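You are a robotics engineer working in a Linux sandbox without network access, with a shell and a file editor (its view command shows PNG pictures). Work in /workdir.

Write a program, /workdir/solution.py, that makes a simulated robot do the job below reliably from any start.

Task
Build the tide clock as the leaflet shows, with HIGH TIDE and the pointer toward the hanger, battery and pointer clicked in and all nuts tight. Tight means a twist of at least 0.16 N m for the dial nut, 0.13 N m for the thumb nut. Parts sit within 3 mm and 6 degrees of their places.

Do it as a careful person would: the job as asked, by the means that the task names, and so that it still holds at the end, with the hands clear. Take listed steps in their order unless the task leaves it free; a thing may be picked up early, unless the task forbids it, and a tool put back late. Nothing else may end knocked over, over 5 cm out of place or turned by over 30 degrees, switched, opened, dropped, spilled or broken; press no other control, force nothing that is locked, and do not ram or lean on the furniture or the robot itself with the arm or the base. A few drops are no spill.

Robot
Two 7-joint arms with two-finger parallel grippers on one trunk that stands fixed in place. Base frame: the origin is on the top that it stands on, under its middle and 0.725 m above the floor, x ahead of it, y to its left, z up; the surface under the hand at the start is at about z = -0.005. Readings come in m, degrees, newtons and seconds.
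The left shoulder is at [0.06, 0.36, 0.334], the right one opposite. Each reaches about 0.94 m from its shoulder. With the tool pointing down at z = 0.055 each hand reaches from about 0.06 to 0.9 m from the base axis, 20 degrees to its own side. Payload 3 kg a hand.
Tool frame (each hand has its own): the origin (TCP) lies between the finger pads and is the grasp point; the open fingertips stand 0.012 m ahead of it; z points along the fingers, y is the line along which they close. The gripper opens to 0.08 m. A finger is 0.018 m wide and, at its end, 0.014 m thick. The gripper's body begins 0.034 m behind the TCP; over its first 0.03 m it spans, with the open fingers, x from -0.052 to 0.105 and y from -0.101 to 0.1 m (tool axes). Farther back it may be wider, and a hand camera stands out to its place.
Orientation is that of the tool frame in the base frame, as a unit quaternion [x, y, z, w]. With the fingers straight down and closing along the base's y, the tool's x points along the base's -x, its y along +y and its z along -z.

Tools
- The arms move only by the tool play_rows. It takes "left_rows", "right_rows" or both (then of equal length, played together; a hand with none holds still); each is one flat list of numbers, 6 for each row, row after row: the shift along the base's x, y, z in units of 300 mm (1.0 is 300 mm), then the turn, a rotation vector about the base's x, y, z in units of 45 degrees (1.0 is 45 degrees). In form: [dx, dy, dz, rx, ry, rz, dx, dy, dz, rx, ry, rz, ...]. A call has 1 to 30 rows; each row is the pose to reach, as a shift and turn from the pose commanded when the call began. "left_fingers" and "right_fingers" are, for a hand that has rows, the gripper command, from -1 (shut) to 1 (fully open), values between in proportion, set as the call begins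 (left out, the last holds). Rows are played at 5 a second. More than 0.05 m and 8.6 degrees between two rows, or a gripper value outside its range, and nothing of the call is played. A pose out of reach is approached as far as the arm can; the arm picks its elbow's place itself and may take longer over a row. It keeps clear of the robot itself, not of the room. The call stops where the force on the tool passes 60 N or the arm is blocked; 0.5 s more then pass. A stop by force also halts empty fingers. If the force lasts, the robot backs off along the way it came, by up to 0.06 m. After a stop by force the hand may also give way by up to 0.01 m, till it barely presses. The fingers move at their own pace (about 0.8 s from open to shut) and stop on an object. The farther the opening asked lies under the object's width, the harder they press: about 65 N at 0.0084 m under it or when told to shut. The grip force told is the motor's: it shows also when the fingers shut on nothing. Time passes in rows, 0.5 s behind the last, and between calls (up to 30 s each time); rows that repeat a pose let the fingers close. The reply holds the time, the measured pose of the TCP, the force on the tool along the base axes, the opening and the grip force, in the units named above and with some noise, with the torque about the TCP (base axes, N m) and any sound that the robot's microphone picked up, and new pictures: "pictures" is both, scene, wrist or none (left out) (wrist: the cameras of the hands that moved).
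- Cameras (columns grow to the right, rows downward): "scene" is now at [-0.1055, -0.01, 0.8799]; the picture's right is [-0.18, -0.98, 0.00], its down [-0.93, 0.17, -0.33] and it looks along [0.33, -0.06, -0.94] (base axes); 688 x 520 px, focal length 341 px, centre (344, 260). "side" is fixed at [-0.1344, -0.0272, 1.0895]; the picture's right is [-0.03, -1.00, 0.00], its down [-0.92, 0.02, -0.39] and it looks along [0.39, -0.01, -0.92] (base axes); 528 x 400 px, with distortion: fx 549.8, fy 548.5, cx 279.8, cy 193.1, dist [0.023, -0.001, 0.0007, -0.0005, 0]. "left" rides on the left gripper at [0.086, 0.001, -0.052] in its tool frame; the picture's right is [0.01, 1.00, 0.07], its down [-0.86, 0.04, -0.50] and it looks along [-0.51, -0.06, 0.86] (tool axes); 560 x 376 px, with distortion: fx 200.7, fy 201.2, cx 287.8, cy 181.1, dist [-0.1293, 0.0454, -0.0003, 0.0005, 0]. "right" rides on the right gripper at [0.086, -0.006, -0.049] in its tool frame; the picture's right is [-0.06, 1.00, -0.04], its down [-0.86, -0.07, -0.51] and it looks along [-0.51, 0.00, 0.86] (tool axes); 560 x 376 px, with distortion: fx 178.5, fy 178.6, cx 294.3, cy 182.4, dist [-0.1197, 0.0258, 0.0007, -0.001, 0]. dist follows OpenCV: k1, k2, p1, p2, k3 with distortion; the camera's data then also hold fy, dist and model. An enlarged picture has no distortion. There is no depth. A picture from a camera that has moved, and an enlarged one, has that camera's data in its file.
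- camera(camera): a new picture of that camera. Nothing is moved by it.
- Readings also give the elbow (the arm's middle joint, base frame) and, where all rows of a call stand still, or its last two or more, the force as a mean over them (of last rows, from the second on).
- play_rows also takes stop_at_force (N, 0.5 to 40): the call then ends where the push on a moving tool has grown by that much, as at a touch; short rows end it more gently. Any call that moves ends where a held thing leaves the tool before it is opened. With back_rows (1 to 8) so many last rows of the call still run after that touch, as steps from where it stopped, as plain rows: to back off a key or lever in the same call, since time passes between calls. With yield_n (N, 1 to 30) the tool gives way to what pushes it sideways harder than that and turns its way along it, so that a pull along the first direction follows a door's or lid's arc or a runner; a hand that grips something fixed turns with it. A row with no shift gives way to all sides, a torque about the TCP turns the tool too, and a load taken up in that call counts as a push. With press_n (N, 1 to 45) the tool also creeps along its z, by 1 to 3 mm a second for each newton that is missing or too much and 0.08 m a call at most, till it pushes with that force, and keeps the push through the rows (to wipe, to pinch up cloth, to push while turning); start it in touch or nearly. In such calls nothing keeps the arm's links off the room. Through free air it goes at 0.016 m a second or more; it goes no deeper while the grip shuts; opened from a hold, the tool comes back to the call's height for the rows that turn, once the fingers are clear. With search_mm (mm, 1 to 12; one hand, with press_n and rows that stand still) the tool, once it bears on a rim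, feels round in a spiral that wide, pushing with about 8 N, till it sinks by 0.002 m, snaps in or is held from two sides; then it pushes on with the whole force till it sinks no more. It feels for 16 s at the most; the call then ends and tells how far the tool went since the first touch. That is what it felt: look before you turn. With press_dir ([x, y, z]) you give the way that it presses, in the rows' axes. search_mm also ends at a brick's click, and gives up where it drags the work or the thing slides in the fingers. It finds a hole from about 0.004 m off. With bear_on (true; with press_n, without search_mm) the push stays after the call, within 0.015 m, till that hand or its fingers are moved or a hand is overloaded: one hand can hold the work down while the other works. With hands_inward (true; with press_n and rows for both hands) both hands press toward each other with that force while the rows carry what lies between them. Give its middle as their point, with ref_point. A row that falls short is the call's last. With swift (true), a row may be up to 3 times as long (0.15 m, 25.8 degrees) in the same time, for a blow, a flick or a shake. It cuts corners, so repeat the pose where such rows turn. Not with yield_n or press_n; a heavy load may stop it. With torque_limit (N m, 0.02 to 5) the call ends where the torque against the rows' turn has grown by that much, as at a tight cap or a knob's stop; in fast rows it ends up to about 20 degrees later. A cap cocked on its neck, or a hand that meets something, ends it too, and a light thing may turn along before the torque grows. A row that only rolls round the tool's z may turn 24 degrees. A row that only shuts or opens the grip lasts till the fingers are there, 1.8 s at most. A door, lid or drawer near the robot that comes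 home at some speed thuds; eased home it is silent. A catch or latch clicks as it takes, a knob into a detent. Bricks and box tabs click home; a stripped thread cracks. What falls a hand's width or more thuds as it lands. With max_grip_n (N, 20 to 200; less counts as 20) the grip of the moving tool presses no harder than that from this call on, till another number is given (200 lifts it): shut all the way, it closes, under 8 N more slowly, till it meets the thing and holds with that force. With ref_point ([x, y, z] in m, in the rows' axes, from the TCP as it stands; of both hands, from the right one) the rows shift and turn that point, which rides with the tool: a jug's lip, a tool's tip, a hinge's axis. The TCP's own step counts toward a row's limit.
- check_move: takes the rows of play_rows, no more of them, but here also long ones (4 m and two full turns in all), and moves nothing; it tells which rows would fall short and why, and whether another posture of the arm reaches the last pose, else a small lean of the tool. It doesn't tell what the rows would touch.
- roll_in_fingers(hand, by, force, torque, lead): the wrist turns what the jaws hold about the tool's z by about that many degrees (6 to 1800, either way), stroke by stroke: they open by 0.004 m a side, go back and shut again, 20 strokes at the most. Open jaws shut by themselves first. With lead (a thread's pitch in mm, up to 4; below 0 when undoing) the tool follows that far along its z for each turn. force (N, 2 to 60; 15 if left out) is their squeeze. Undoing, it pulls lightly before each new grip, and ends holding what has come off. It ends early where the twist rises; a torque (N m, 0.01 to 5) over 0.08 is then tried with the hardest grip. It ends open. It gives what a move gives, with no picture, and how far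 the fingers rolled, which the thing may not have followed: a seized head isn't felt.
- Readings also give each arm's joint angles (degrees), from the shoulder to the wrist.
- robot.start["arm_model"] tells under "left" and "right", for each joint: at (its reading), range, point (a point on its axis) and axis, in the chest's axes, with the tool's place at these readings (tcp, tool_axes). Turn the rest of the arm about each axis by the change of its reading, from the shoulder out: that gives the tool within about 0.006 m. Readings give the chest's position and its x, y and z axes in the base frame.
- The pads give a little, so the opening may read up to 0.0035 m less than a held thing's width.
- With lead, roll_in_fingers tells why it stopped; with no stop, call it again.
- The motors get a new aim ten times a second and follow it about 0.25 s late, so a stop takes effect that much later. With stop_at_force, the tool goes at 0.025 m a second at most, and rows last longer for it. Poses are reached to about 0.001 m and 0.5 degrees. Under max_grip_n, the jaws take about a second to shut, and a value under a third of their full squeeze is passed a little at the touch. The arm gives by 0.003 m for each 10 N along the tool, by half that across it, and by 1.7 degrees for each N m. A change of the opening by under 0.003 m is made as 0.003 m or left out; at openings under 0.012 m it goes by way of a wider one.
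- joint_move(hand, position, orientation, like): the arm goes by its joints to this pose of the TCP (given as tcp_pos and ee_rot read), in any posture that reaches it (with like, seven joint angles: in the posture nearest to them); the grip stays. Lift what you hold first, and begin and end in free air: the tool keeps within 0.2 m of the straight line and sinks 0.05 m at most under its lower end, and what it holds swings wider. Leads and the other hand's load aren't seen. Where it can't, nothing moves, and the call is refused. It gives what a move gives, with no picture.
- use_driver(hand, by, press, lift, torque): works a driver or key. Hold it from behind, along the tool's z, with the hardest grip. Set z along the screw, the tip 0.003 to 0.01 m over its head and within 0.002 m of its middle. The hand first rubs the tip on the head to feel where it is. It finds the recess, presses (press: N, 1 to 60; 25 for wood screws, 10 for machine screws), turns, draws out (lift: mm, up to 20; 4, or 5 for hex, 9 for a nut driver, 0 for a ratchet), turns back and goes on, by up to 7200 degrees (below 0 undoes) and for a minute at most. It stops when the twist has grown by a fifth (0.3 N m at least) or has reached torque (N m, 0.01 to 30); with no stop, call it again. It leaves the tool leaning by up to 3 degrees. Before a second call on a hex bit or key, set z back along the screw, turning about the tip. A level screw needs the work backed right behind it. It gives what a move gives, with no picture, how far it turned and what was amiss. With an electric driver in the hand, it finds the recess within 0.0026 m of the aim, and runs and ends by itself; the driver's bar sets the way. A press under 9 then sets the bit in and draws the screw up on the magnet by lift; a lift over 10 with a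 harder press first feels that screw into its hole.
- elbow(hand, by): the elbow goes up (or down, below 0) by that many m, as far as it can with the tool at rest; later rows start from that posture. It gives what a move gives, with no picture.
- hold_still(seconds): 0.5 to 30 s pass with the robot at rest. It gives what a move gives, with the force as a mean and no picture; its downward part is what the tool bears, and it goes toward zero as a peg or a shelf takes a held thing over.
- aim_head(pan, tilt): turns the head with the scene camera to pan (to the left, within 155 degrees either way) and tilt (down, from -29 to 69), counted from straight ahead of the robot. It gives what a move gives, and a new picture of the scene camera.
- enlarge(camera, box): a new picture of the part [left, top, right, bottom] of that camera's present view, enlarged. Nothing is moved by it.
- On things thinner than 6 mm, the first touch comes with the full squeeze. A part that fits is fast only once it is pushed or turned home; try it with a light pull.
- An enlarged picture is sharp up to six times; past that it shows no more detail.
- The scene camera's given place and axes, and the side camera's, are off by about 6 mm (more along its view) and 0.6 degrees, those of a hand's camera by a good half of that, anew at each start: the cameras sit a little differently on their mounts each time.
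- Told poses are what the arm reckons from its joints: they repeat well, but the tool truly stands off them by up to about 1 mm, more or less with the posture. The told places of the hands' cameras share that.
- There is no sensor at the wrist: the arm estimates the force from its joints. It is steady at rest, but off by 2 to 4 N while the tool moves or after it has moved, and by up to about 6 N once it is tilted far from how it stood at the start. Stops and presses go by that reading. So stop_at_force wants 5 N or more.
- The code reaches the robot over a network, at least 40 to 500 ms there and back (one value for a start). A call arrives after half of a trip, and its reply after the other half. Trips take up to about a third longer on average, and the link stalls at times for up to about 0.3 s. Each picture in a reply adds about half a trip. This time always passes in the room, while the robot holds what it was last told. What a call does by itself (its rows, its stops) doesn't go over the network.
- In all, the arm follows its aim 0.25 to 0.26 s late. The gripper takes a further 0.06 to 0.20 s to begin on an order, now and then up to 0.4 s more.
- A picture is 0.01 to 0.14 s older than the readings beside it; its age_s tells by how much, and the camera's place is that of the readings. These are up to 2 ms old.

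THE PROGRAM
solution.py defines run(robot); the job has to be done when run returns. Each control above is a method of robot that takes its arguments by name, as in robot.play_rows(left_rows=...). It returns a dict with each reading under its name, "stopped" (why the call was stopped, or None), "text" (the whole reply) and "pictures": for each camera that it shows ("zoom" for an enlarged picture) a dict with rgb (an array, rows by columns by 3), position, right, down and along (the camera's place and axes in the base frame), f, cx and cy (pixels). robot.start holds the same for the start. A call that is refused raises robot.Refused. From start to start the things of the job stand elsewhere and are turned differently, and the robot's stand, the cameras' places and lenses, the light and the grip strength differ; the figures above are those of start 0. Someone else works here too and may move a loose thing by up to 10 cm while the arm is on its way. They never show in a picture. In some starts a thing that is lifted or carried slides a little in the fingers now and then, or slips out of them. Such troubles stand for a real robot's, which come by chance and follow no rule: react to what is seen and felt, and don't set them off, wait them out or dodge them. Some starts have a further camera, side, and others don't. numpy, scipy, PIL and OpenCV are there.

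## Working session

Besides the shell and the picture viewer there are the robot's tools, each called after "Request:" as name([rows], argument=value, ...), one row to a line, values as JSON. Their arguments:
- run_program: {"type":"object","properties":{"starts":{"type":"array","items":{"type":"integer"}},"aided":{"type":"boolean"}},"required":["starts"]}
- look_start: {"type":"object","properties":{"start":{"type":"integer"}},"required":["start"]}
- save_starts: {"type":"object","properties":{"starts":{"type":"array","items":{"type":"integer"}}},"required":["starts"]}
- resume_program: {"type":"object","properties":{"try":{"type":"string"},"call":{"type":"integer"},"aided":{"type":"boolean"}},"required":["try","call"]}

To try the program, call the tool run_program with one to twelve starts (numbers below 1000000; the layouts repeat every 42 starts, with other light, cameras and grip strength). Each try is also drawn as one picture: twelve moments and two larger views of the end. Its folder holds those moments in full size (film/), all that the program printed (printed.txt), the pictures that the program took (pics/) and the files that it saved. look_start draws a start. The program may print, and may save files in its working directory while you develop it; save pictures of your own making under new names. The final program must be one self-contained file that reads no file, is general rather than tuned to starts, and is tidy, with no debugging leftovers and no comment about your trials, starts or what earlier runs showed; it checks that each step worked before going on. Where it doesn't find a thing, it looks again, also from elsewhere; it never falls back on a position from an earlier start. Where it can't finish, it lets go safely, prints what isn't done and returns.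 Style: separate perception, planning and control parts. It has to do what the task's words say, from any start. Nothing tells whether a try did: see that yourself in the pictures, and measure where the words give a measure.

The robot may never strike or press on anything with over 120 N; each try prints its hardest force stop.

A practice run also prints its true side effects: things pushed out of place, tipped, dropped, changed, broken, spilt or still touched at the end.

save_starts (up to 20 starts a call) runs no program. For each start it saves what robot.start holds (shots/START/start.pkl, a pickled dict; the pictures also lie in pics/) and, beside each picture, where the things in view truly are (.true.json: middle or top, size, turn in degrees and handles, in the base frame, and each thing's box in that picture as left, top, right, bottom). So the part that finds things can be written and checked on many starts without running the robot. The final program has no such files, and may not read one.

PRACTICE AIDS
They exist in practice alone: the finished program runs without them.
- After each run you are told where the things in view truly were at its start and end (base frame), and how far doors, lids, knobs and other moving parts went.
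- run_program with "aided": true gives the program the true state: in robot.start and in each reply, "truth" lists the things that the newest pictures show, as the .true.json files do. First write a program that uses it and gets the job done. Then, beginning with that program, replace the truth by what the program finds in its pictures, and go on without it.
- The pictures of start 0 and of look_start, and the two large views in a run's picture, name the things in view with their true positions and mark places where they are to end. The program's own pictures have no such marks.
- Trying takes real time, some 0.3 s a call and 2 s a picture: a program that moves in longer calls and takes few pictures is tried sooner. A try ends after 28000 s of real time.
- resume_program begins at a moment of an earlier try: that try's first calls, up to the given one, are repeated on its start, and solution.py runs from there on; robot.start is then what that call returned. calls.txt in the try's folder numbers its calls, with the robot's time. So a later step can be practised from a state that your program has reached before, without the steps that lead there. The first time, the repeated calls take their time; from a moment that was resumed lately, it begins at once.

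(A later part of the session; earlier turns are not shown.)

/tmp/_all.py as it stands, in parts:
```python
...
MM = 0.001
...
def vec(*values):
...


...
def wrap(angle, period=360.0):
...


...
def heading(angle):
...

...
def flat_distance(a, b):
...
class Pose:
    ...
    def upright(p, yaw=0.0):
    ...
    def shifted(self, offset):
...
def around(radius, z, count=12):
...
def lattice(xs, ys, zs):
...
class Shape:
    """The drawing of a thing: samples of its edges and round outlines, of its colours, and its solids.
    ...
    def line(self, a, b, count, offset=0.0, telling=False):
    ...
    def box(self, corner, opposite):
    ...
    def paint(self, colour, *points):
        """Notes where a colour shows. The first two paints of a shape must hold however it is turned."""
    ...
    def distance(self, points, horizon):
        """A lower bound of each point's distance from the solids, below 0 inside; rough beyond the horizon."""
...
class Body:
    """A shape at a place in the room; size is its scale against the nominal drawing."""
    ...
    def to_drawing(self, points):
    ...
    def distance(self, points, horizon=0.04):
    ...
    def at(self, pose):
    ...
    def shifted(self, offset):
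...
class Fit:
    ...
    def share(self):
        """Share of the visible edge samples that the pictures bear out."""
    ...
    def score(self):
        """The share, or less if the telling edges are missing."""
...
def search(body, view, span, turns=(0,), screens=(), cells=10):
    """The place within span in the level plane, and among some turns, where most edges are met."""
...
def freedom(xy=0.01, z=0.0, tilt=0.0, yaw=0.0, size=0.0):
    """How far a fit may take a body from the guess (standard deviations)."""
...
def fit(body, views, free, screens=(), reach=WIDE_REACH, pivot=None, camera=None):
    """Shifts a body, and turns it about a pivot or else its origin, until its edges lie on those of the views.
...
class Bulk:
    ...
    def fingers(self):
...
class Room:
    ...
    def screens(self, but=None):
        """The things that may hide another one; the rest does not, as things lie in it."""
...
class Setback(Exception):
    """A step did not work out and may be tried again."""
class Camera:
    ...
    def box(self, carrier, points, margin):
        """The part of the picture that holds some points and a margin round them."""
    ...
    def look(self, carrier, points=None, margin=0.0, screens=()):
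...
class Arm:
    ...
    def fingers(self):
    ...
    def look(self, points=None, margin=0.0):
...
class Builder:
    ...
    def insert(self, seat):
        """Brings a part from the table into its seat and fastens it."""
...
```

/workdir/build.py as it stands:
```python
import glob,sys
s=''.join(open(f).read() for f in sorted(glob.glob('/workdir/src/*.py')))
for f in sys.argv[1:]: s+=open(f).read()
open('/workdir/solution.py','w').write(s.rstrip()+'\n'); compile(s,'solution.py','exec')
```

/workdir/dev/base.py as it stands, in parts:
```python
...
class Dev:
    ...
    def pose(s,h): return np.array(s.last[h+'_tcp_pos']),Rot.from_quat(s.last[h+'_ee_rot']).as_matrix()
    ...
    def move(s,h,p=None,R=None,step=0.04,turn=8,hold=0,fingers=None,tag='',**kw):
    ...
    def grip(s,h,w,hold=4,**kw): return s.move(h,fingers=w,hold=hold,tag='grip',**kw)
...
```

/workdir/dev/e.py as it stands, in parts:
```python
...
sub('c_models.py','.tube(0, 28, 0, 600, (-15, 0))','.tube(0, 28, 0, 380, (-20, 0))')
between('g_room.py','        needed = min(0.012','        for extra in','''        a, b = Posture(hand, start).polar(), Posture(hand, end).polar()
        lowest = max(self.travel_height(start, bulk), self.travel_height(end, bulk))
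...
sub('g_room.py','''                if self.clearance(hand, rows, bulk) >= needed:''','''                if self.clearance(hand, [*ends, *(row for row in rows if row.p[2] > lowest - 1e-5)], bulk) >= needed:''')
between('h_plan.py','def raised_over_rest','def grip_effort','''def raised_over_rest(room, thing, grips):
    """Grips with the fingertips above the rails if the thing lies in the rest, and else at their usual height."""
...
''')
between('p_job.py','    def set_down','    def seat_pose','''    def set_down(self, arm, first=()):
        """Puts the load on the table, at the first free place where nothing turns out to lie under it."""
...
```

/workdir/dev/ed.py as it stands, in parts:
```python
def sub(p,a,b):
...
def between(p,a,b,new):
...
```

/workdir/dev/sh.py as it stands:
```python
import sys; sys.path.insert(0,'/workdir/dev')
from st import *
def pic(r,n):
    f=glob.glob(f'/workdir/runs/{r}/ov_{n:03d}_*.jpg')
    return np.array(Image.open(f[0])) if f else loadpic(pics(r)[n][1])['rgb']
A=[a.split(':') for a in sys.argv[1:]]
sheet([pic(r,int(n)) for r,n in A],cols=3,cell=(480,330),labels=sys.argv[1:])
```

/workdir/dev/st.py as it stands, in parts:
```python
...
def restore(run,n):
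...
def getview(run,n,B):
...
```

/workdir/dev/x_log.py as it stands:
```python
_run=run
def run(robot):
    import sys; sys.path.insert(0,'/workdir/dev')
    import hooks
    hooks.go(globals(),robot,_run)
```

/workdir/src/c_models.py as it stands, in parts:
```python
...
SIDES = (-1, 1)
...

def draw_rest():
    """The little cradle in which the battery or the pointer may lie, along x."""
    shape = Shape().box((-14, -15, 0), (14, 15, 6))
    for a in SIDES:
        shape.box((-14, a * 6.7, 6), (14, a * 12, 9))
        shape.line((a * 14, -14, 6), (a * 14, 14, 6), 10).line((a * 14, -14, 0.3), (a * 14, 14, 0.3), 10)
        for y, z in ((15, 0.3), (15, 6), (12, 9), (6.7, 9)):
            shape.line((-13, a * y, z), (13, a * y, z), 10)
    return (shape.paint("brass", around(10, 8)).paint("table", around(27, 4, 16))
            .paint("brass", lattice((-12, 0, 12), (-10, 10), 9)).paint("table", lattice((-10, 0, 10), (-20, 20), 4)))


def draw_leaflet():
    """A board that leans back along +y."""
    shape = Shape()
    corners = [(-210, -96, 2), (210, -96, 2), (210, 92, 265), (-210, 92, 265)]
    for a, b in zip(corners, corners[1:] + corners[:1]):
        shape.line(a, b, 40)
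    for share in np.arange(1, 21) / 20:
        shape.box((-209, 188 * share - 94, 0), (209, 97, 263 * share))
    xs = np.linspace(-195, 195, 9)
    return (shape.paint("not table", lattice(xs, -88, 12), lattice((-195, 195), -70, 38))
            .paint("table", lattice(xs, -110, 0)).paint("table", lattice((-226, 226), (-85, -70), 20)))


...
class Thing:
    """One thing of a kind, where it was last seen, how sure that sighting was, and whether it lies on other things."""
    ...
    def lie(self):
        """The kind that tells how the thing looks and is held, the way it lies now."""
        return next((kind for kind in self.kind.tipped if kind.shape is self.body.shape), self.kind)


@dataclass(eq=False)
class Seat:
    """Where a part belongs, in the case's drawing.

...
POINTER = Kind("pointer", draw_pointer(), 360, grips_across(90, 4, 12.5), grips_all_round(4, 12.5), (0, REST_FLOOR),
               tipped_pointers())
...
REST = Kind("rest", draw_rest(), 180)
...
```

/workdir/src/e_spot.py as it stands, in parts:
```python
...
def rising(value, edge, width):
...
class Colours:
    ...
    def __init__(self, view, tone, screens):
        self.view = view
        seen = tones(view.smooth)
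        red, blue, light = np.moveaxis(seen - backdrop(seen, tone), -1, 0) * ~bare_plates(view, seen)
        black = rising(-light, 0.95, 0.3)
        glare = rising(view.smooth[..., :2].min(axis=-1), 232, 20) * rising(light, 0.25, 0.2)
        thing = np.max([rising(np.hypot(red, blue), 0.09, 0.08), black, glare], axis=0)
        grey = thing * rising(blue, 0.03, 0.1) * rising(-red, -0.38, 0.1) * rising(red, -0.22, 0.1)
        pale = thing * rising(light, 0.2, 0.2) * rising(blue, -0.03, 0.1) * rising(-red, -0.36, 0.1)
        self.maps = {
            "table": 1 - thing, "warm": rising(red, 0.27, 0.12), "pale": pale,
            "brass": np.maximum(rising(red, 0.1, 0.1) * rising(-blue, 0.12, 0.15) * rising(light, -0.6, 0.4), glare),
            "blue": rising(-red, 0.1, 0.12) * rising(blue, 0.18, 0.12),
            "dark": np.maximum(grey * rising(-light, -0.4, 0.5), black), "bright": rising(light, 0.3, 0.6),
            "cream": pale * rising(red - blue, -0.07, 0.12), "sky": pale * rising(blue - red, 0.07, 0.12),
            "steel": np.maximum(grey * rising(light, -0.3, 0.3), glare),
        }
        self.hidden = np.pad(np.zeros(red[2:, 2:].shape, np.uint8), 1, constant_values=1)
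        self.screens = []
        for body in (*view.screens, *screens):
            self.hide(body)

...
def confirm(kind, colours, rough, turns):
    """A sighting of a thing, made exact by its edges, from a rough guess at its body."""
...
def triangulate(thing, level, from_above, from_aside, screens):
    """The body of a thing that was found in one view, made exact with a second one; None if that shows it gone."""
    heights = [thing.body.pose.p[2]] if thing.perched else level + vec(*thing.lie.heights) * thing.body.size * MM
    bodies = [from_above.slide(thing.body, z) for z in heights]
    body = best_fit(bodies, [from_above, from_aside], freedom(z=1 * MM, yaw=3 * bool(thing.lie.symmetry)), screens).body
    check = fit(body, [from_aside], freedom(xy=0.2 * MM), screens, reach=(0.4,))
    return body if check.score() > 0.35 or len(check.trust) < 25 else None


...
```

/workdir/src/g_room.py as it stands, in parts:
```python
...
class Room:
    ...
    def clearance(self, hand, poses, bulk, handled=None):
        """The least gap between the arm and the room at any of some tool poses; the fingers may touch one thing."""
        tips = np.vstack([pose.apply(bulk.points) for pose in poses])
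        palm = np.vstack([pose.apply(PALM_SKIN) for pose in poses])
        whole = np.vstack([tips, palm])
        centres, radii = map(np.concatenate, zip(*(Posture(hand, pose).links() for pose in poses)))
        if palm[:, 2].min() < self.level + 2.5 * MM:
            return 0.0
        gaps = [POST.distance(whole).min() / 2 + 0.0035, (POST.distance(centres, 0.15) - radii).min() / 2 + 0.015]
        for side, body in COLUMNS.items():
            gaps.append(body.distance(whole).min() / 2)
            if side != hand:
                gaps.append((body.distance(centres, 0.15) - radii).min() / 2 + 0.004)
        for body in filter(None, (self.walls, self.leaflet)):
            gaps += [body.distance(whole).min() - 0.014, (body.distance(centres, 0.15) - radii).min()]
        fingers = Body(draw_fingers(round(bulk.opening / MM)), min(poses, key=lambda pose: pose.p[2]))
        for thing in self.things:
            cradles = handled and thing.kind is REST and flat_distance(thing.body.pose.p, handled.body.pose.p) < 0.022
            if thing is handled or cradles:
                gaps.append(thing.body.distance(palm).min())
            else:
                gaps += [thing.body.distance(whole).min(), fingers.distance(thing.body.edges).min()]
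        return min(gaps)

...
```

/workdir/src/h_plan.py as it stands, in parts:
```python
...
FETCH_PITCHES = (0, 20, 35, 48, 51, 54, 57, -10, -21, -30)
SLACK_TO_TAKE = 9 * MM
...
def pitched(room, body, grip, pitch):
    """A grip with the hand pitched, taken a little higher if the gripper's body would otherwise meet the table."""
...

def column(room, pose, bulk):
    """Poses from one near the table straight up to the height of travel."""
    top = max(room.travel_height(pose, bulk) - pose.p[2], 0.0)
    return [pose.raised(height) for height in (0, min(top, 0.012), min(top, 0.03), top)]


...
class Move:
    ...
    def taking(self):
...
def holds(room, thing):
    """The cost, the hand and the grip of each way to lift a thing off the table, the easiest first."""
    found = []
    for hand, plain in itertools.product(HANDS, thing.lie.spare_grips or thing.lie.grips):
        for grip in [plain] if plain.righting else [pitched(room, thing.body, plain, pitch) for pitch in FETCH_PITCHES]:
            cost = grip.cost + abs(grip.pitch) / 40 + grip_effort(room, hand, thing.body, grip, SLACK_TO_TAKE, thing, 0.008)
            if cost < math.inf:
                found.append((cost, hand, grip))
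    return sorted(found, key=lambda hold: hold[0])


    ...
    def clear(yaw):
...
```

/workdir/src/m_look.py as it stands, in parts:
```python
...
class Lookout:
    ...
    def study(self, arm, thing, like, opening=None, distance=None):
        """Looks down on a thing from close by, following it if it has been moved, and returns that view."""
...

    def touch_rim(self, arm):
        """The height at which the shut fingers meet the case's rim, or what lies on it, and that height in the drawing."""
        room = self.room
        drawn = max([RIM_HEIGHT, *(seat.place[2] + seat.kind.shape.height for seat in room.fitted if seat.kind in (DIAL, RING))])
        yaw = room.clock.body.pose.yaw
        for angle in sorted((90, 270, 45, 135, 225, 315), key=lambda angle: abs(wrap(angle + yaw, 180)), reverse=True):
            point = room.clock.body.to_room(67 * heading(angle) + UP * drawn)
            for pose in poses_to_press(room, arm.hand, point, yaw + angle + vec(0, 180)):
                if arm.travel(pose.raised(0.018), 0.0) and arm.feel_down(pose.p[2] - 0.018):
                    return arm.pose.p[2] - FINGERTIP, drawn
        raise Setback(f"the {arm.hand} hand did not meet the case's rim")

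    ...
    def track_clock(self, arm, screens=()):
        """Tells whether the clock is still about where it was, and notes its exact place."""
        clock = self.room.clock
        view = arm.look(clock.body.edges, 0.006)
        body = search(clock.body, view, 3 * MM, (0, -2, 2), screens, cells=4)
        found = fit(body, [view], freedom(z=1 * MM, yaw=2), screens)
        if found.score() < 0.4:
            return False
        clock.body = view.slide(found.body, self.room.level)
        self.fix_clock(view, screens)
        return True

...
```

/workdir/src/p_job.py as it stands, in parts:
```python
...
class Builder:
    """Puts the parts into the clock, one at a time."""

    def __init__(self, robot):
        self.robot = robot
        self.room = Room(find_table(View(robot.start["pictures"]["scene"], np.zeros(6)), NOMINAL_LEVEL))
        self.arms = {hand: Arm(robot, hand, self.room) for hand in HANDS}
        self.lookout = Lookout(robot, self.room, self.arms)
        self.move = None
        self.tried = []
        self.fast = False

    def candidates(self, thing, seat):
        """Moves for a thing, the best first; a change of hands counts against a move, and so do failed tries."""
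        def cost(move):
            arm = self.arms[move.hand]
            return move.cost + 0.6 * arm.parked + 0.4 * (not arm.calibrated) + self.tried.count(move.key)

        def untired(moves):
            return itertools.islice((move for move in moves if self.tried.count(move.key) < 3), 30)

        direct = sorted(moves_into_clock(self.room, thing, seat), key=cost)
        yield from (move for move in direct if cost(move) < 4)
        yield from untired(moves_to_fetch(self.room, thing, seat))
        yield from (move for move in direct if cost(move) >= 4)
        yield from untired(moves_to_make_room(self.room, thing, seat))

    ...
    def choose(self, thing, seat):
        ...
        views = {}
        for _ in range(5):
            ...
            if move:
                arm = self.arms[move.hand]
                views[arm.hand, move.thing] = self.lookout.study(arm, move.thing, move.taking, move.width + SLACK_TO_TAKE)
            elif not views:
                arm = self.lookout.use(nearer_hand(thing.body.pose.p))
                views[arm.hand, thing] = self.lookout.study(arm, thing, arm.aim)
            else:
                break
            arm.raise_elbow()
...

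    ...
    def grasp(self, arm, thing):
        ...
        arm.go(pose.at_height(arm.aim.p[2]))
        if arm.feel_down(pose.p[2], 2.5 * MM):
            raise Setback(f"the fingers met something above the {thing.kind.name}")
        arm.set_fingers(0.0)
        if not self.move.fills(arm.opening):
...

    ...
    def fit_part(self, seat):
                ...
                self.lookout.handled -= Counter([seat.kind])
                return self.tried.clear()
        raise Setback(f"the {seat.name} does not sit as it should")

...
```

View /tmp/m1.png

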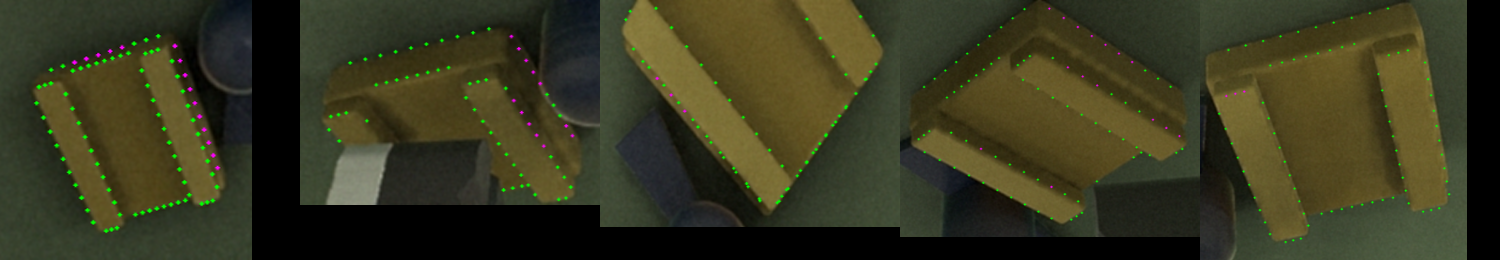

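```bash
cd /workdir && grep -n "class Grip" -A16 src/c_models.py; grep -n "def pointing_down" -A6 src/a_head.py; grep -n "def to_drawing" -A3 src/b_shape.py; grep -n "def heading" -A3 src/a_head.py; ./lg 048_start69 325 345 all | grep -v "  \. " | cut -c1-170; ./lg 048_start75 795 875 all | grep -v "  \. " | cut -c1-170
```

```text
202:class Grip:
203-    """A way to hold a part, in its drawing: the spot between the fingertips, the width there, and the tool's turn.
204-
205-    The fingers open by slack to leave the part.
206-    With a part that has tipped over, the hand pitches on by righting before it lets go, so that the part comes onto its feet.
207-    """
208-    spot: tuple
209-    width: float
210-    yaw: float
211-    cost: float = 0.0
212-    slack: float = 6.5
213-    pitch: float = 0.0
214-    righting: float = 0.0
215-
216-
217-def grips_all_round(tips, width):
218-    return [Grip((0, 0, tips), width, yaw) for yaw in range(0, 360, 15)]
60:def pointing_down(yaw, pitch=0.0):
61-    """Tool orientation with its x axis at a heading, then pitched about the closing line."""
62-    return turn((0, 0, yaw)) @ np.diag([1.0, -1.0, -1.0]) @ turn((0, pitch, 0))
63-
64-
65-@dataclass
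66-class Pose:
154:    def to_drawing(self, points):
155-        return self.pose.local(points) / (self.size * MM)
156-
157-    def distance(self, points, horizon=0.04):
48:def heading(angle):
49-    return vec(math.cos(math.radians(angle)), math.sin(math.radians(angle)), 0)
50-
51-
329  401   calib left [0.9 2.5 5.3] [-0.28 -0.26  0.36] size0.9328 level-5.0 ['0.71', '0.68', '0.66', '0.69', '0.68', '0.71', '0.67', '0.74'] ERR[0.7 0.4 1.0] y-1.2
331  401 >> study  pointer    real670
334  406   find_again True pointer [362.0 454.1 0.6] yaw162.5 sc0.82 ERR[0.4 -0.1 0.6] y-0.5
336  406   move left clock [0 0 4] 270 pitch 0.0 cost0.56
336  406 >> take  pointer   real676
340  412   triangulate pointer [361.9 454.0 1.0] yaw162.6 d [-0.1 -0.1 0.4] sc0.45 n261 ERR[0.3 -0.2 1.0] y-0.4
340  412   triangulate pointer [361.7 454.1 1.0] yaw162.6 d [-0.2 0.1 0.0] sc0.31 n117 ERR[0.1 -0.1 1.0] y-0.4
340  412 PRINT Setback: the pointer is no longer under the hand
340  412 >> free_hands  real682
343  416 >> survey  real684
796  976   track_clock case [353.5 29.5 -0.5] yaw35.5 d [-0.8 0.3 -0.0] sc0.29 n423 ERR[-1.1 0.3 0.5] y-0.5
796  976 >> study  case   real1727
799  978   find_again True case [353.8 29.2 -0.5] yaw36.4 sc0.75 ERR[-0.7 0.1 0.5] y0.4
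802  982   track_clock case [353.5 29.5 -0.3] yaw35.5 d [-0.2 0.3 0.2] sc0.21 n421 ERR[-1.0 0.4 0.7] y-0.5
802  982 >> study  case   real1737
805  984   find_again True case [353.6 29.4 -0.5] yaw36.4 sc0.75 ERR[-0.9 0.3 0.5] y0.4
808  987   track_clock case [353.6 29.6 -0.2] yaw35.6 d [-0.0 0.2 0.3] sc0.16 n420 ERR[-1.0 0.5 0.8] y-0.4
808  987 >> study  case   real1747
811  989   find_again True case [353.9 29.2 -0.5] yaw36.4 sc0.75 ERR[-0.6 0.1 0.5] y0.4
811  989 PRINT Setback: the clock is not under the hand
811  989 >> free_hands  real1753
811  989 >> set_down   real1753
820 1008 >> survey  real1777
831 1015   seen case [354.9 29.8 -0.5] yaw36.4 sc0.80 ERR[0.4 0.7 0.5] y0.4
831 1015   seen thumb nut [466.7 -58.5 -0.5] yaw0.0 sc0.91 ERR[0.7 0.5 0.5]
831 1015   seen rest [245.9 211.1 -0.5] yaw98.0 sc0.81 
831 1015 >> fit_part second thumb nut  real1789
831 1015 >> choose thumb nut second thumb nut  real1789
833 1015 >> study  thumb nut    real1791
838 1027   find_again True thumb nut [466.3 -59.4 -0.5] yaw0.0 sc0.85 ERR[0.3 -0.4 0.5]
842 1031   tell_lie thumb nut [466.3 -59.5 -0.4] yaw-0.3 d [0.1 -0.1 0.1] sc0.77 n174 ERR[0.3 -0.5 0.6]
844 1031   move left clock [0 0 6] 0 pitch 0.0 cost0.00
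844 1031 >> take  thumb nut   real1803
848 1036   triangulate thumb nut [466.3 -59.6 -0.6] yaw-0.3 d [-0.0 -0.1 -0.1] sc0.61 n174 ERR[0.3 -0.6 0.4]
848 1036   triangulate thumb nut [466.3 -59.7 -0.6] yaw-0.3 d [0.0 -0.1 0.0] sc0.82 n90 ERR[0.3 -0.7 0.4]
852 1042 >> bring_over  second thumb nut  real1812
855 1045   track_clock case [353.6 29.5 -0.3] yaw36.1 d [-0.6 0.5 0.2] sc0.20 n517 ERR[-0.9 0.4 0.7] y0.1
855 1045 >> study  case   real1816
858 1047   find_again True case [353.9 29.4 -0.5] yaw36.3 sc0.74 ERR[-0.6 0.3 0.5] y0.3
861 1050   track_clock case [353.3 29.5 -0.3] yaw36.1 d [0.1 0.1 0.2] sc0.29 n514 ERR[-1.2 0.4 0.7] y0.1
861 1050 >> study  case   real1826
864 1052   find_again True case [353.9 29.5 -0.5] yaw36.3 sc0.72 ERR[-0.6 0.4 0.5] y0.3
867 1056   track_clock case [353.8 29.6 -0.4] yaw36.1 d [-0.2 0.1 0.1] sc0.19 n517 ERR[-0.8 0.5 0.6] y0.1
867 1056 >> study  case   real1836
870 1058   find_again True case [353.7 29.6 -0.5] yaw36.3 sc0.72 ERR[-0.8 0.5 0.5] y0.3
870 1058 PRINT Setback: the clock is not under the hand
870 1058 >> free_hands  real1841
870 1058 >> set_down   real1841
```

```bash
cd /workdir && python dev/sh.py 048_start69:340 048_start75:796 048_start75:799 048_start75:808 048_start75:855 048_start75:867; ./lg 048_start75 875 935 all | grep -v "  \. " | cut -c1-150 | grep -E "move|track|line_up"
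```

```text
902 1098   move left clock [0 0 6] 150 pitch 0.0 cost0.00
913 1113   track_clock case [353.8 29.5 -0.9] yaw36.5 d [0.4 -0.2 -0.4] sc0.66 n563 ERR[-0.7 0.4 0.1] y0.5
913 1113   track_clock case [353.9 29.8 -0.7] yaw36.7 d [0.4 0.3 -0.2] sc0.52 n97 ERR[-0.7 0.7 0.3] y0.7
914 1113   line_up thumb nut [302.6 -8.2 79.2] yaw-8.5 tilt0.3 d [0.2 0.0 0.2] sc0.88 n71 ERR[-0.4 -0.2 0.2]
914 1113   line_up case [353.7 29.5 -0.4] yaw37.2 d [-0.0 -0.4 0.1] sc0.61 n26 ERR[-0.8 0.3 0.6] y1.2
916 1115   line_up thumb nut [302.4 -9.5 65.4] yaw-8.5 tilt0.0 d [-0.1 -0.0 -0.1] sc0.87 n69 ERR[0.4 0.5 0.4]
916 1115   line_up case [354.0 29.8 -0.5] yaw38.4 d [0.2 0.4 -0.0] sc0.85 n11 ERR[-0.5 0.7 0.5] y2.4
```

View /tmp/m1.png

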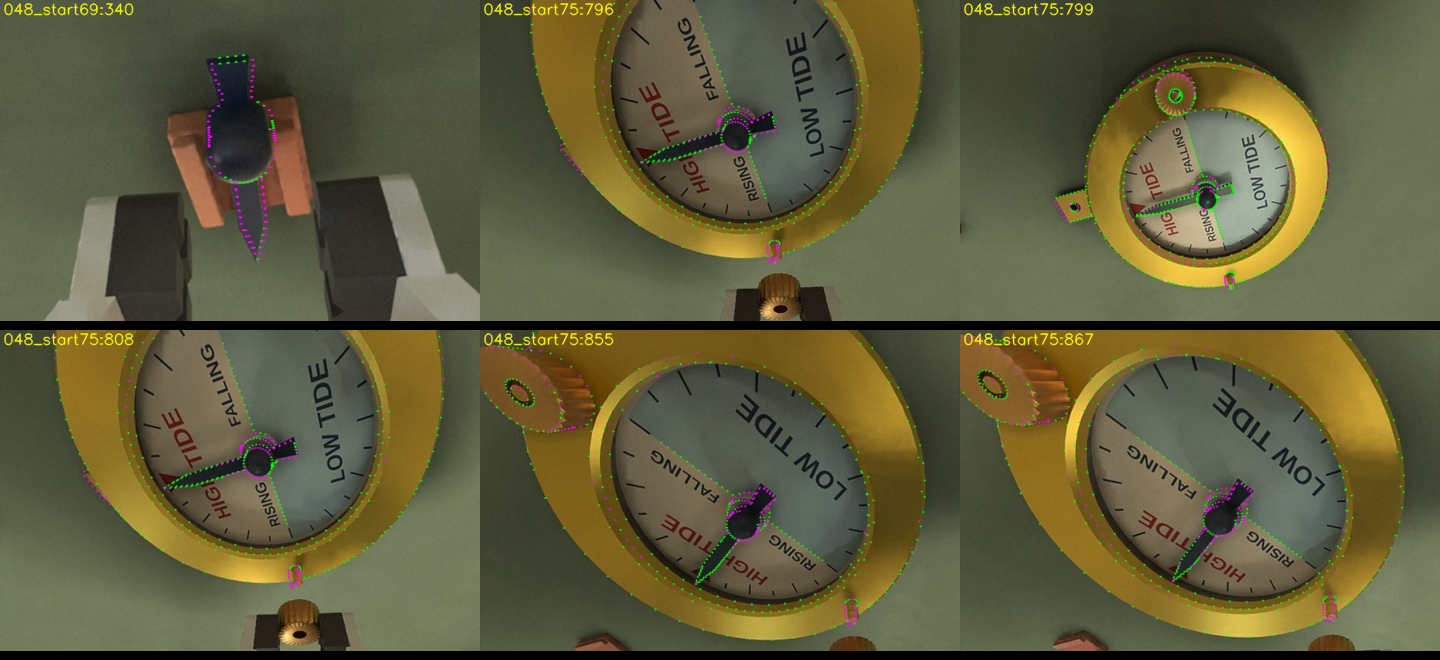

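```bash
cd /workdir && cat src/d_fit.py
```

```text
# ======================================================================================
# Perception: fitting a model's edges to pictures
# ======================================================================================

# How far edges are looked for, in mm, round by round.
SIGHT_REACH, WIDE_REACH, CLOSE_REACH = (1.5, 0.8, 0.5), (1.5, 0.8, 0.4, 0.25), (0.8, 0.4, 0.25)


def camera_pose(picture):
    axes = np.c_[picture["right"], picture["down"], picture["along"]]
    return Pose(vec(*picture["position"]), Rotation.from_matrix(axes).as_matrix())


class View:
    """An undistorted picture with its camera.

    error is the camera's offset from its told place, and screens are bodies that ride before its lens.
    """

    def __init__(self, picture, error, screens=()):
        self.screens = screens
        self.rgb = np.ascontiguousarray(picture["rgb"])
        self.told = camera_pose(picture)
        self.focal = float(picture["f"])
        self.centre = vec(picture["cx"], picture["cy"]) - 0.5
        self.smooth = cv2.GaussianBlur(self.rgb.astype(np.float32), (0, 0), 0.8)
        self.correct(error)

    def correct(self, error):
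        self.pose = self.told @ Pose(error[:3], turn(error[3:]))

    def project(self, points):
        local = self.pose.local(points)
        return local[..., :2] / np.maximum(local[..., 2:], 1e-3) * self.focal + self.centre

    def pixels_per_metre(self, points):
        return self.focal / np.maximum(self.pose.local(points)[..., 2], 1e-3)

    def shows(self, pixels, border=2):
        rows, columns = self.rgb.shape[:2]
        return ((pixels[..., 0] >= border) & (pixels[..., 0] < columns - 1 - border)
                & (pixels[..., 1] >= border) & (pixels[..., 1] < rows - 1 - border))

    def sample(self, pixels):
        grid = pixels.reshape(len(pixels), -1, 2).astype(np.float32)
        colours = cv2.remap(self.smooth, grid, None, cv2.INTER_LINEAR, borderMode=cv2.BORDER_REPLICATE)
        return colours.reshape(pixels.shape[:-1] + (3,))

    def slide(self, body, z):
        """A body moved along the line of sight until it stands at height z."""
        ray = body.pose.p - self.pose.p
        return body.shifted(ray * (z - body.pose.p[2]) / ray[2])

    def sees(self, points, bodies):
        """Which points lie in the picture and behind none of the bodies."""
        free = self.shows(self.project(points))
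        for body in (*self.screens, *bodies):
            free &= ~body.shape.hides(body.to_drawing(points), body.to_drawing(self.pose.p))
        return free


def contrast(before, after):
    """Step between two colours against their brightness; a change of hue counts more than a shadow."""
    step = after - before
    grey = step.mean(axis=-1)
    tint = step - grey[..., None]
    return np.sqrt(grey ** 2 + 2.0 * (tint ** 2).sum(axis=-1)), (before + after).mean(axis=-1) / 2 + 30.0


class Trace:
    """The visible edge samples of a body in one view."""

    def __init__(self, body, view, screens):
        self.view = view
        drawn = body.shape.outline(body.to_drawing(view.pose.p))
        room = body.to_room(drawn)
        self.index = np.flatnonzero(view.sees(room, [body, *screens]))
        self.drawn, room = drawn[self.index], room[self.index]
        self.pixels = view.project(room)
        ahead = room + body.shape.tangents[self.index] @ body.pose.R.T * 1e-4
        self.along = unit(view.project(ahead) - self.pixels)
        self.across = self.along[:, ::-1] * (1, -1)
        self.density = view.pixels_per_metre(room)

    def shift(self, body):
        """How far each sample moves across its edge, in pixels, with the body at another place."""
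        return ((self.view.project(body.to_room(self.drawn)) - self.pixels) * self.across).sum(axis=1)

    def support(self, pixels, width):
        """Mean evidence of edges for each set of sample places in pixels (sets by samples by 2)."""
        def strength(direction):
            step, level = contrast(self.view.sample(pixels - direction * width),
                                   self.view.sample(pixels + direction * width))
            return step / level
        evidence = np.maximum(strength(self.across) - strength(self.along), 0)
        return (evidence / (evidence + 0.12) * self.view.shows(pixels)).mean(axis=1)

    def nearest_edges(self, reach):
        """Offset in pixels from each sample to its likeliest edge within reach, and the trust in it."""
        spread = np.maximum(reach * self.density, 1.0)[:, None]
        half = int(min(2.5 * spread.max(), 45)) + 3
        steps = np.arange(-half, half + 1)
        line = self.pixels[:, None] + self.across[:, None] * steps[:, None]
        profile = np.mean([self.view.sample(line + self.along[:, None] * k) for k in (-3, -1.5, 0, 1.5, 3)], axis=0)
        slope, level = contrast(profile[:, :-2], profile[:, 2:])
        left, middle, right = slope[:, :-2], slope[:, 1:-1], slope[:, 2:]
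        peak = (middle >= left) & (middle > right) & self.view.shows(line[:, 2:-2])
        place = steps[2:-2] + 0.5 * (right - left) / np.maximum(2 * middle - left - right, 1e-6) * peak
        strength = (middle / level[:, 1:-1]) ** 2
        clear = peak * strength / (strength + 0.07 ** 2)
        trust = clear * np.exp(-0.5 * (place / spread) ** 2)
        best = (np.arange(len(trust)), (trust * strength ** 0.15).argmax(axis=1))
        return place[best], trust[best]


@dataclass
class Fit:
    body: Body
    camera_error: np.ndarray
    telling: np.ndarray
    trust: np.ndarray

    def share(self):
        """Share of the visible edge samples that the pictures bear out."""
        return float(self.trust.mean()) if len(self.trust) >= 4 else 0.0

    def score(self):
        """The share, or less if the telling edges are missing."""
        telling = self.trust[self.telling]
        return min(self.share(), 2 * float(telling.mean())) if len(telling) > 12 else self.share()


def support(body, view, shifts=np.zeros((1, 3)), blur=0.8 * MM, screens=()):
    """The evidence in a view for the edges of a body, give or take a blur, after each of some shifts."""
    trace = Trace(body, view, screens)
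    if len(trace.index) < 8:
        return np.zeros(len(shifts))
    return trace.support(view.project(body.to_room(trace.drawn) + shifts[:, None]), max(1.5, blur * trace.density.mean()))


def search(body, view, span, turns=(0,), screens=(), cells=10):
    """The place within span in the level plane, and among some turns, where most edges are met."""
    shifts = patch(np.zeros(3), span, span / cells)
    best, found = 0.0, body
    for turned in map(body.swung, turns):
        evidence = support(turned, view, shifts, 0.8 * span / cells, screens)
        if evidence.max() > best:
            best, found = evidence.max(), turned.shifted(shifts[evidence.argmax()])
    return found


def likeliest_turn(body, pivot, angles, view, screens):
    """The turn of a body about an upright line at which most edges are met."""
    return max(angles, key=lambda angle: support(body.swung(angle, pivot), view, screens=screens)[0])


def freedom(xy=0.01, z=0.0, tilt=0.0, yaw=0.0, size=0.0):
    """How far a fit may take a body from the guess (standard deviations)."""
    return vec(xy, xy, z, tilt, tilt, yaw, size)


def fit(body, views, free, screens=(), reach=WIDE_REACH, pivot=None, camera=None):
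    """Shifts a body, and turns it about a pivot or else its origin, until its edges lie on those of the views.

    camera, as (error, freedom), lets the error shared by the views be solved along with it.
    """
    error, camera_free = camera or (np.zeros(6), np.zeros(6))
    sigma = np.r_[free, camera_free]
    active = np.flatnonzero(sigma)
    state = np.zeros(13)

    def placed(at):
        if camera:
            for view in views:
                view.correct(error + at[7:])
        return body.nudged(at, pivot)

    for radius in np.repeat(reach, 2) * MM:
        now = placed(state)
        traces = [t for t in (Trace(now, view, screens) for view in views) if len(t.index)]
        if not traces:
            return Fit(now, error, np.zeros(0, bool), np.zeros(0))
        offset, trust = map(np.concatenate, zip(*(t.nearest_edges(radius) for t in traces)))
        noise = np.concatenate([np.maximum(radius * t.density, 1.0) for t in traces])
        slopes = []
        for k in active:
            probe = placed(state + np.eye(13)[k] * sigma[k] * 0.01)
            slopes.append(np.concatenate([t.shift(probe) for t in traces]) / 0.01)
        slopes = np.array(slopes).T
        step = np.zeros(len(active))
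        for _ in range(4):
            weight = trust / (noise ** 2 + 4 * (offset - slopes @ step) ** 2)
            step = np.linalg.solve(slopes.T @ (slopes * weight[:, None]) + np.eye(len(active)),
                                   slopes.T @ (weight * offset) - state[active] / sigma[active])
        state[active] += step * sigma[active]
    telling = np.concatenate([body.shape.telling[t.index] for t in traces])
    return Fit(placed(state), error + state[7:], telling, trust)


def best_fit(guesses, *args, bias=0.0, **options):
    """The best of the fits that begin at some guesses; that of the first guess counts for bias more."""
    fits = [fit(guess, *args, **options) for guess in guesses]
    return max(fits, key=lambda found: found.score() + bias * (found is fits[0]))
```

```bash
cd /workdir && python - <<'E'
import sys; sys.path.insert(0,'dev')
from ed import sub,between
between('c_models.py','def draw_rest','def draw_leaflet','''def draw_rest():
    """The little cradle in which the battery or the pointer may lie, along x."""
    shape = Shape().box((-14, -12, 0), (14, 12, 6))
    for a in SIDES:
        shape.box((-14, a * 6.7, 6), (14, a * 12, 9))
        shape.line((a * 14, -6, 6), (a * 14, 6, 6), 8).line((a * 14, -11, 0.3), (a * 14, 11, 0.3), 10)
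        for y, z in ((12, 0.3), (12, 9), (6.7, 9)):
            shape.line((-13, a * y, z), (13, a * y, z), 10)
    return (shape.paint("wood", around(9, 8)).paint("table", around(25, 4, 16))
            .paint("wood", lattice((-11, 0, 11), (-9.5, 9.5), 9)).paint("table", lattice((-10, 0, 10), (-17, 17), 4)))


''')
sub('e_spot.py','''        self.maps = {
            "table": 1 - thing, "warm": rising(red, 0.27, 0.12), "pale": pale,
            "brass": np.maximum(rising(red, 0.1, 0.1) * rising(-blue, 0.12, 0.15) * rising(light, -0.6, 0.4), glare),
''','''        warm = rising(red, 0.27, 0.12)
        brass = np.maximum(rising(red, 0.1, 0.1) * rising(-blue, 0.12, 0.15) * rising(light, -0.6, 0.4), glare)
        self.maps = {
            "table": 1 - thing, "warm": warm, "pale": pale, "brass": brass, "wood": np.maximum(warm, brass),
''')
sub('g_room.py','''            cradles = handled and thing.kind is REST and flat_distance(thing.body.pose.p, handled.body.pose.p) < 0.022
            if thing is handled or cradles:
''','''            if thing is handled or handled and thing.cradles(handled):
''')
sub('c_models.py','''        return next((kind for kind in self.kind.tipped if kind.shape is self.body.shape), self.kind)
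''','''        return next((kind for kind in self.kind.tipped if kind.shape is self.body.shape), self.kind)

    def cradles(self, other):
        """Whether this is the rest, and another thing lies in it."""
        return self.kind is REST and (np.abs(self.body.to_drawing(other.body.pose.p)[:2]) < (19, 7)).all()
''')
E
cd dev; cat > t34.py <<'E'
from st import *
r='048_start75'; B,_=restore(r,831); room=B.room
for n in (796,802,808,855,861,867,913):
    v=getview(r,n,B); out=[]
    for d in ((0,0),(5,0),(0,6),(-9,4),(15,-10)):
        b=search(room.clock.body.shifted(vec(*d,0)*MM),v,3*MM,(0,-2,2),(),cells=4); F=fit(b,[v],freedom(z=1*MM,yaw=2)); out.append('%.2f/%.2f d%.1f'%(F.score(),F.share(),1e3*flat_distance(F.body.pose.p,room.clock.body.pose.p)))
    print(n,out)
r='048_start69'; n0=[int(f.split('_')[-1][:-4]) for f in glob.glob(f'/workdir/runs/{r}/state_*.pkl')]; B,_=restore(r,min(n for n in n0 if n>340)); room=B.room
v=getview(r,340,B); b=Body(POINTER.shape,Pose.upright(vec(.3619,.454,.001),162.6),room.size)
for d in ((0,0),(3,0),(0,4),(-9,4)):
  print(d,[ '%.2f'%fit(b.shifted(vec(*d,0)*MM),[v],fr,(),reach=re).score() for fr,re in ((freedom(xy=.2*MM),(.4,)),(freedom(xy=.3*MM,z=.7*MM),(.5,)),(freedom(xy=.2*MM),(.6,)),(freedom(xy=.3*MM,z=.7*MM,tilt=1),(.6,)))])
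E
python t34.py; sed -i 's/^COL=.*//' t32.py; python t32.py 044 048
```

```text
796 ['0.30/0.61 d1.5', '0.28/0.28 d1.2', '0.27/0.27 d3.7', '0.23/0.23 d6.8', '0.16/0.17 d22.6']
802 ['0.21/0.62 d1.4', '0.29/0.29 d1.2', '0.16/0.26 d3.5', '0.23/0.23 d6.7', '0.18/0.18 d22.4']
808 ['0.17/0.62 d1.4', '0.30/0.30 d1.3', '0.27/0.27 d3.6', '0.23/0.23 d6.6', '0.16/0.18 d22.4']
855 ['0.20/0.56 d1.4', '0.33/0.55 d0.8', '0.19/0.25 d4.9', '0.18/0.18 d5.6', '0.16/0.16 d17.3']
861 ['0.29/0.55 d1.7', '0.42/0.42 d0.9', '0.07/0.35 d2.3', '0.19/0.19 d5.0', '0.16/0.16 d16.9']
867 ['0.19/0.55 d1.2', '0.20/0.56 d1.0', '0.25/0.27 d4.7', '0.18/0.18 d5.4', '0.16/0.16 d16.5']
913 ['0.65/0.65 d1.2', '0.65/0.65 d1.1', '0.65/0.65 d1.1', '0.42/0.42 d4.4', '0.17/0.21 d16.2']
(0, 0) ['0.31', '0.62', '0.62', '0.76']
(3, 0) ['0.12', '0.16', '0.18', '0.18']
(0, 4) ['0.39', '0.46', '0.49', '0.53']
(-9, 4) ['0.19', '0.22', '0.24', '0.24']
044_start56 old [(array([236., 293.]), 0.78)] new [232. 295.] 92 0.54 next 0.24
044_start58 old [] new [212. 205.] 104 0.75 next 0.00
044_start59 old [(array([190., 174.]), 0.69)] new [186. 174.] 112 0.58 next 0.49
044_start60 old [(array([197., 274.]), 0.77)] new [197. 274.] 104 0.82 next 0.29
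044_start61 old [(array([ 69., 104.]), 0.76)] new [ 68. 104.] 127 0.82 next 0.00
044_start62 old [] new [261. 240.] 92 0.69 next 0.26
044_start65 old [(array([271.,  55.]), 0.75)] new [271.  55.] 88 0.90 next 0.00
044_start66 old [(array([309., 229.]), 0.79)] new [309. 229.] 76 0.86 next 0.25
048_start109 old [] new [269. 256.] 93 0.76 next 0.00
048_start69 old [(array([356., 451.]), 0.77)] new [351. 451.] 71 0.61 next 0.00
048_start70 old [(array([224., 226.]), 0.84)] new [224. 226.] 98 0.89 next 0.27
048_start72 old [(array([283., 160.]), 0.64)] new [283. 160.] 88 0.75 next 0.15
048_start73 old [(array([261., 185.]), 0.68)] new [261. 184.] 79 0.79 next 0.23
048_start75 old [(array([246., 220.]), 0.81)] new [246. 220.] 95 0.73 next 0.00
048_start76 old [(array([169., 193.]), 0.73)] new [169. 193.] 105 0.84 next 0.23
048_start91 old [(array([355., 351.]), 0.63)] new [355. 349.] 79 0.73 next 0.18
```

```bash
cd /workdir && python - <<'E'
import sys; sys.path.insert(0,'dev')
from ed import sub,between
sub('c_models.py',"(np.abs(self.body.to_drawing(other.body.pose.p)[:2]) < (19, 7)).all()","(np.abs(self.body.to_drawing(other.body.edges)[:, :2]) < (11, 9)).all(axis=1).any()")
sub('c_models.py',"lattice((-10, 0, 10), (-17, 17), 4)","lattice((-10, 0, 10), (-19, 19), 4)")
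sub('e_spot.py',"check = fit(body, [from_aside], freedom(xy=0.2 * MM), screens, reach=(0.4,))","check = fit(body, [from_aside], freedom(xy=0.3 * MM, z=0.7 * MM), screens, reach=(0.5,))")
sub('m_look.py',"""        if found.score() < 0.4:
            return False
        clock.body = view.slide""","""        if found.score() < 0.4 and found.share() < 0.47:
            return False
        clock.body = view.slide""")
sub('m_look.py',"""    def touch_rim(self, arm):""",'''    def place_neighbours(self, arm, thing):
        """Makes the places of the loose things close beside a thing exact."""
        room = self.room
        for other in room.loose:
            if other is not thing and other.body.distance(thing.body.edges).min() < 0.02:
                colours = self.colours(arm.camera, arm.look(other.body.edges, 0.016), room.screens(other))
                found = confirm(other.kind, colours, other.body, (-4, 0, 4) if other.lie.symmetry else (0,))
                if found.score > 0.65:
                    other.body = found.body

    def touch_rim(self, arm):''')
sub('p_job.py',"""move.taking, move.width + SLACK_TO_TAKE)
            elif not views:""","""move.taking, move.width + SLACK_TO_TAKE)
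                self.lookout.place_neighbours(arm, move.thing)
            elif not views:""")
sub('p_job.py',"""self.lookout.study(arm, thing, arm.aim)
            else:""","""self.lookout.study(arm, thing, arm.aim)
                self.lookout.place_neighbours(arm, thing)
            else:""")
sub('p_job.py','''    """Puts the parts into the clock, one at a time."""
''','''    """Puts the parts into the clock, one at a time.

    For the part in hand, tried lists the moves made so far, and bumps the grip poses that the fingers could not get down to.
    """
''')
sub('p_job.py',"""        self.tried = []
""","""        self.tried, self.bumps = [], []
""")
between('p_job.py','    def candidates(','        direct = sorted','''    def failures(self, move):
        """How much counts against a move: earlier tries of it, and still more a bump where it would put the fingers."""
        bumps = sum(flat_distance(pose.p, move.taking.p) < 3 * MM and abs(wrap(pose.yaw - move.taking.yaw, 180)) < 20
                    for pose in self.bumps)
        return self.tried.count(move.key) + 3 * bumps

    def candidates(self, thing, seat):
        """Moves for a thing, the best first; a change of hands counts against a move, and so do failures."""
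        def cost(move):
            arm = self.arms[move.hand]
            return move.cost + 0.6 * arm.parked + 0.4 * (not arm.calibrated) + self.failures(move)

        def untired(moves):
            return itertools.islice((move for move in moves if self.failures(move) < 3), 30)

''')
sub('p_job.py',"""2.5 * MM):
            raise Setback(f"the fingers met""","""2.5 * MM):
            self.bumps.append(pose)
            raise Setback(f"the fingers met""")
sub('p_job.py',"""                return self.tried.clear()
""","""                self.tried, self.bumps = [], []
                return
""")
sub('h_plan.py','''def column(room, pose, bulk):''','''def variants(room, body, grip):
    """A grip with the hand at each pitch, and with the thing nearer to either edge of the pads."""
    spots = [tuple(grip.spot + 4 * side * heading(grip.yaw)) for side in SIDES]
    return [*(pitched(room, body, grip, pitch) for pitch in FETCH_PITCHES),
            *(replace(grip, spot=spot, cost=grip.cost + 0.8) for spot in spots)]


def column(room, pose, bulk):''')
sub('h_plan.py',"[pitched(room, thing.body, plain, pitch) for pitch in FETCH_PITCHES]:","variants(room, thing.body, plain):")
E
cd dev; cat > t35.py <<'E'
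from st import *
import time
r='048_start109'; B,seat=restore(r,414); room=B.room; L=B.lookout; B.bumps=[]; B.tried=[]
ptr=[t for t in room.loose if t.kind is POINTER][0]; ptr.body=ptr.body.at(Pose.upright(vec(.2512,.2491,room.level),168.6))
rest=Thing(REST,Body(REST.shape,Pose.upright(vec(.2742,.2604,room.level),92.3),room.size)); room.loose.append(rest); print(rest.cradles(ptr))
t0=time.time()
for m in itertools.islice(B.candidates(ptr,seat),8): print(m.hand,m.into_clock,np.round(m.grip.spot,1),m.grip.yaw,m.grip.pitch,round(m.cost,2),time.time()-t0)
for r in sorted(os.path.basename(d) for p in ('044','048') for d in glob.glob(f'/workdir/runs/{p}_*')):
    B,_=restore(r,min(int(f.split('_')[-1][:-4]) for f in glob.glob(f'/workdir/runs/{r}/state_*.pkl')))
    print(r,[b.kind.name for a in B.room.loose for b in B.room.loose if a is not b and a.cradles(b)],end='; ')
E
python t35.py; python t32.py 044 048 | awk '{print $1,$(NF-2)}' | tr '\n' ' '
```

```text
False
right False [0. 0. 4.] 195 -10 0.63 0.8053338527679443
right False [0. 0. 4.] 15 20 0.92 0.8263516426086426
right False [0. 0. 4.] 195 -21 0.96 0.8469994068145752
right False [0. 0. 4.] 210 -10 1.0 0.8625531196594238
right False [0. 0. 4.] 30 0 1.09 0.8779504299163818
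right False [0. 0. 4.] 210 0 1.09 0.8929517269134521
right False [0.  0.  6.1] 195 -30 1.25 0.9120519161224365
right False [3.9 1.  4. ] 15 0.0 1.27 0.9315314292907715
044_start56 ['battery']; 044_start58 []; 044_start59 ['battery']; 044_start60 []; 044_start61 ['battery']; 044_start62 []; 044_start65 []; 044_start66 []; 048_start109 []; 048_start69 ['pointer']; 048_start70 ['pointer']; 048_start72 []; 048_start73 []; 048_start75 ['pointer']; 048_start76 []; 048_start91 []; 044_start56 0.70 044_start58 0.75 044_start59 0.59 044_start60 0.82 044_start61 0.81 044_start62 0.79 044_start65 0.90 044_start66 0.86 048_start109 0.81 048_start69 0.75 048_start70 0.94 048_start72 0.75 048_start73 0.79 048_start75 0.84 048_start76 0.83 048_start91 0.73 
```

```bash
cd /workdir && python build.py dev/x_log.py
```

```text
(no output)
```

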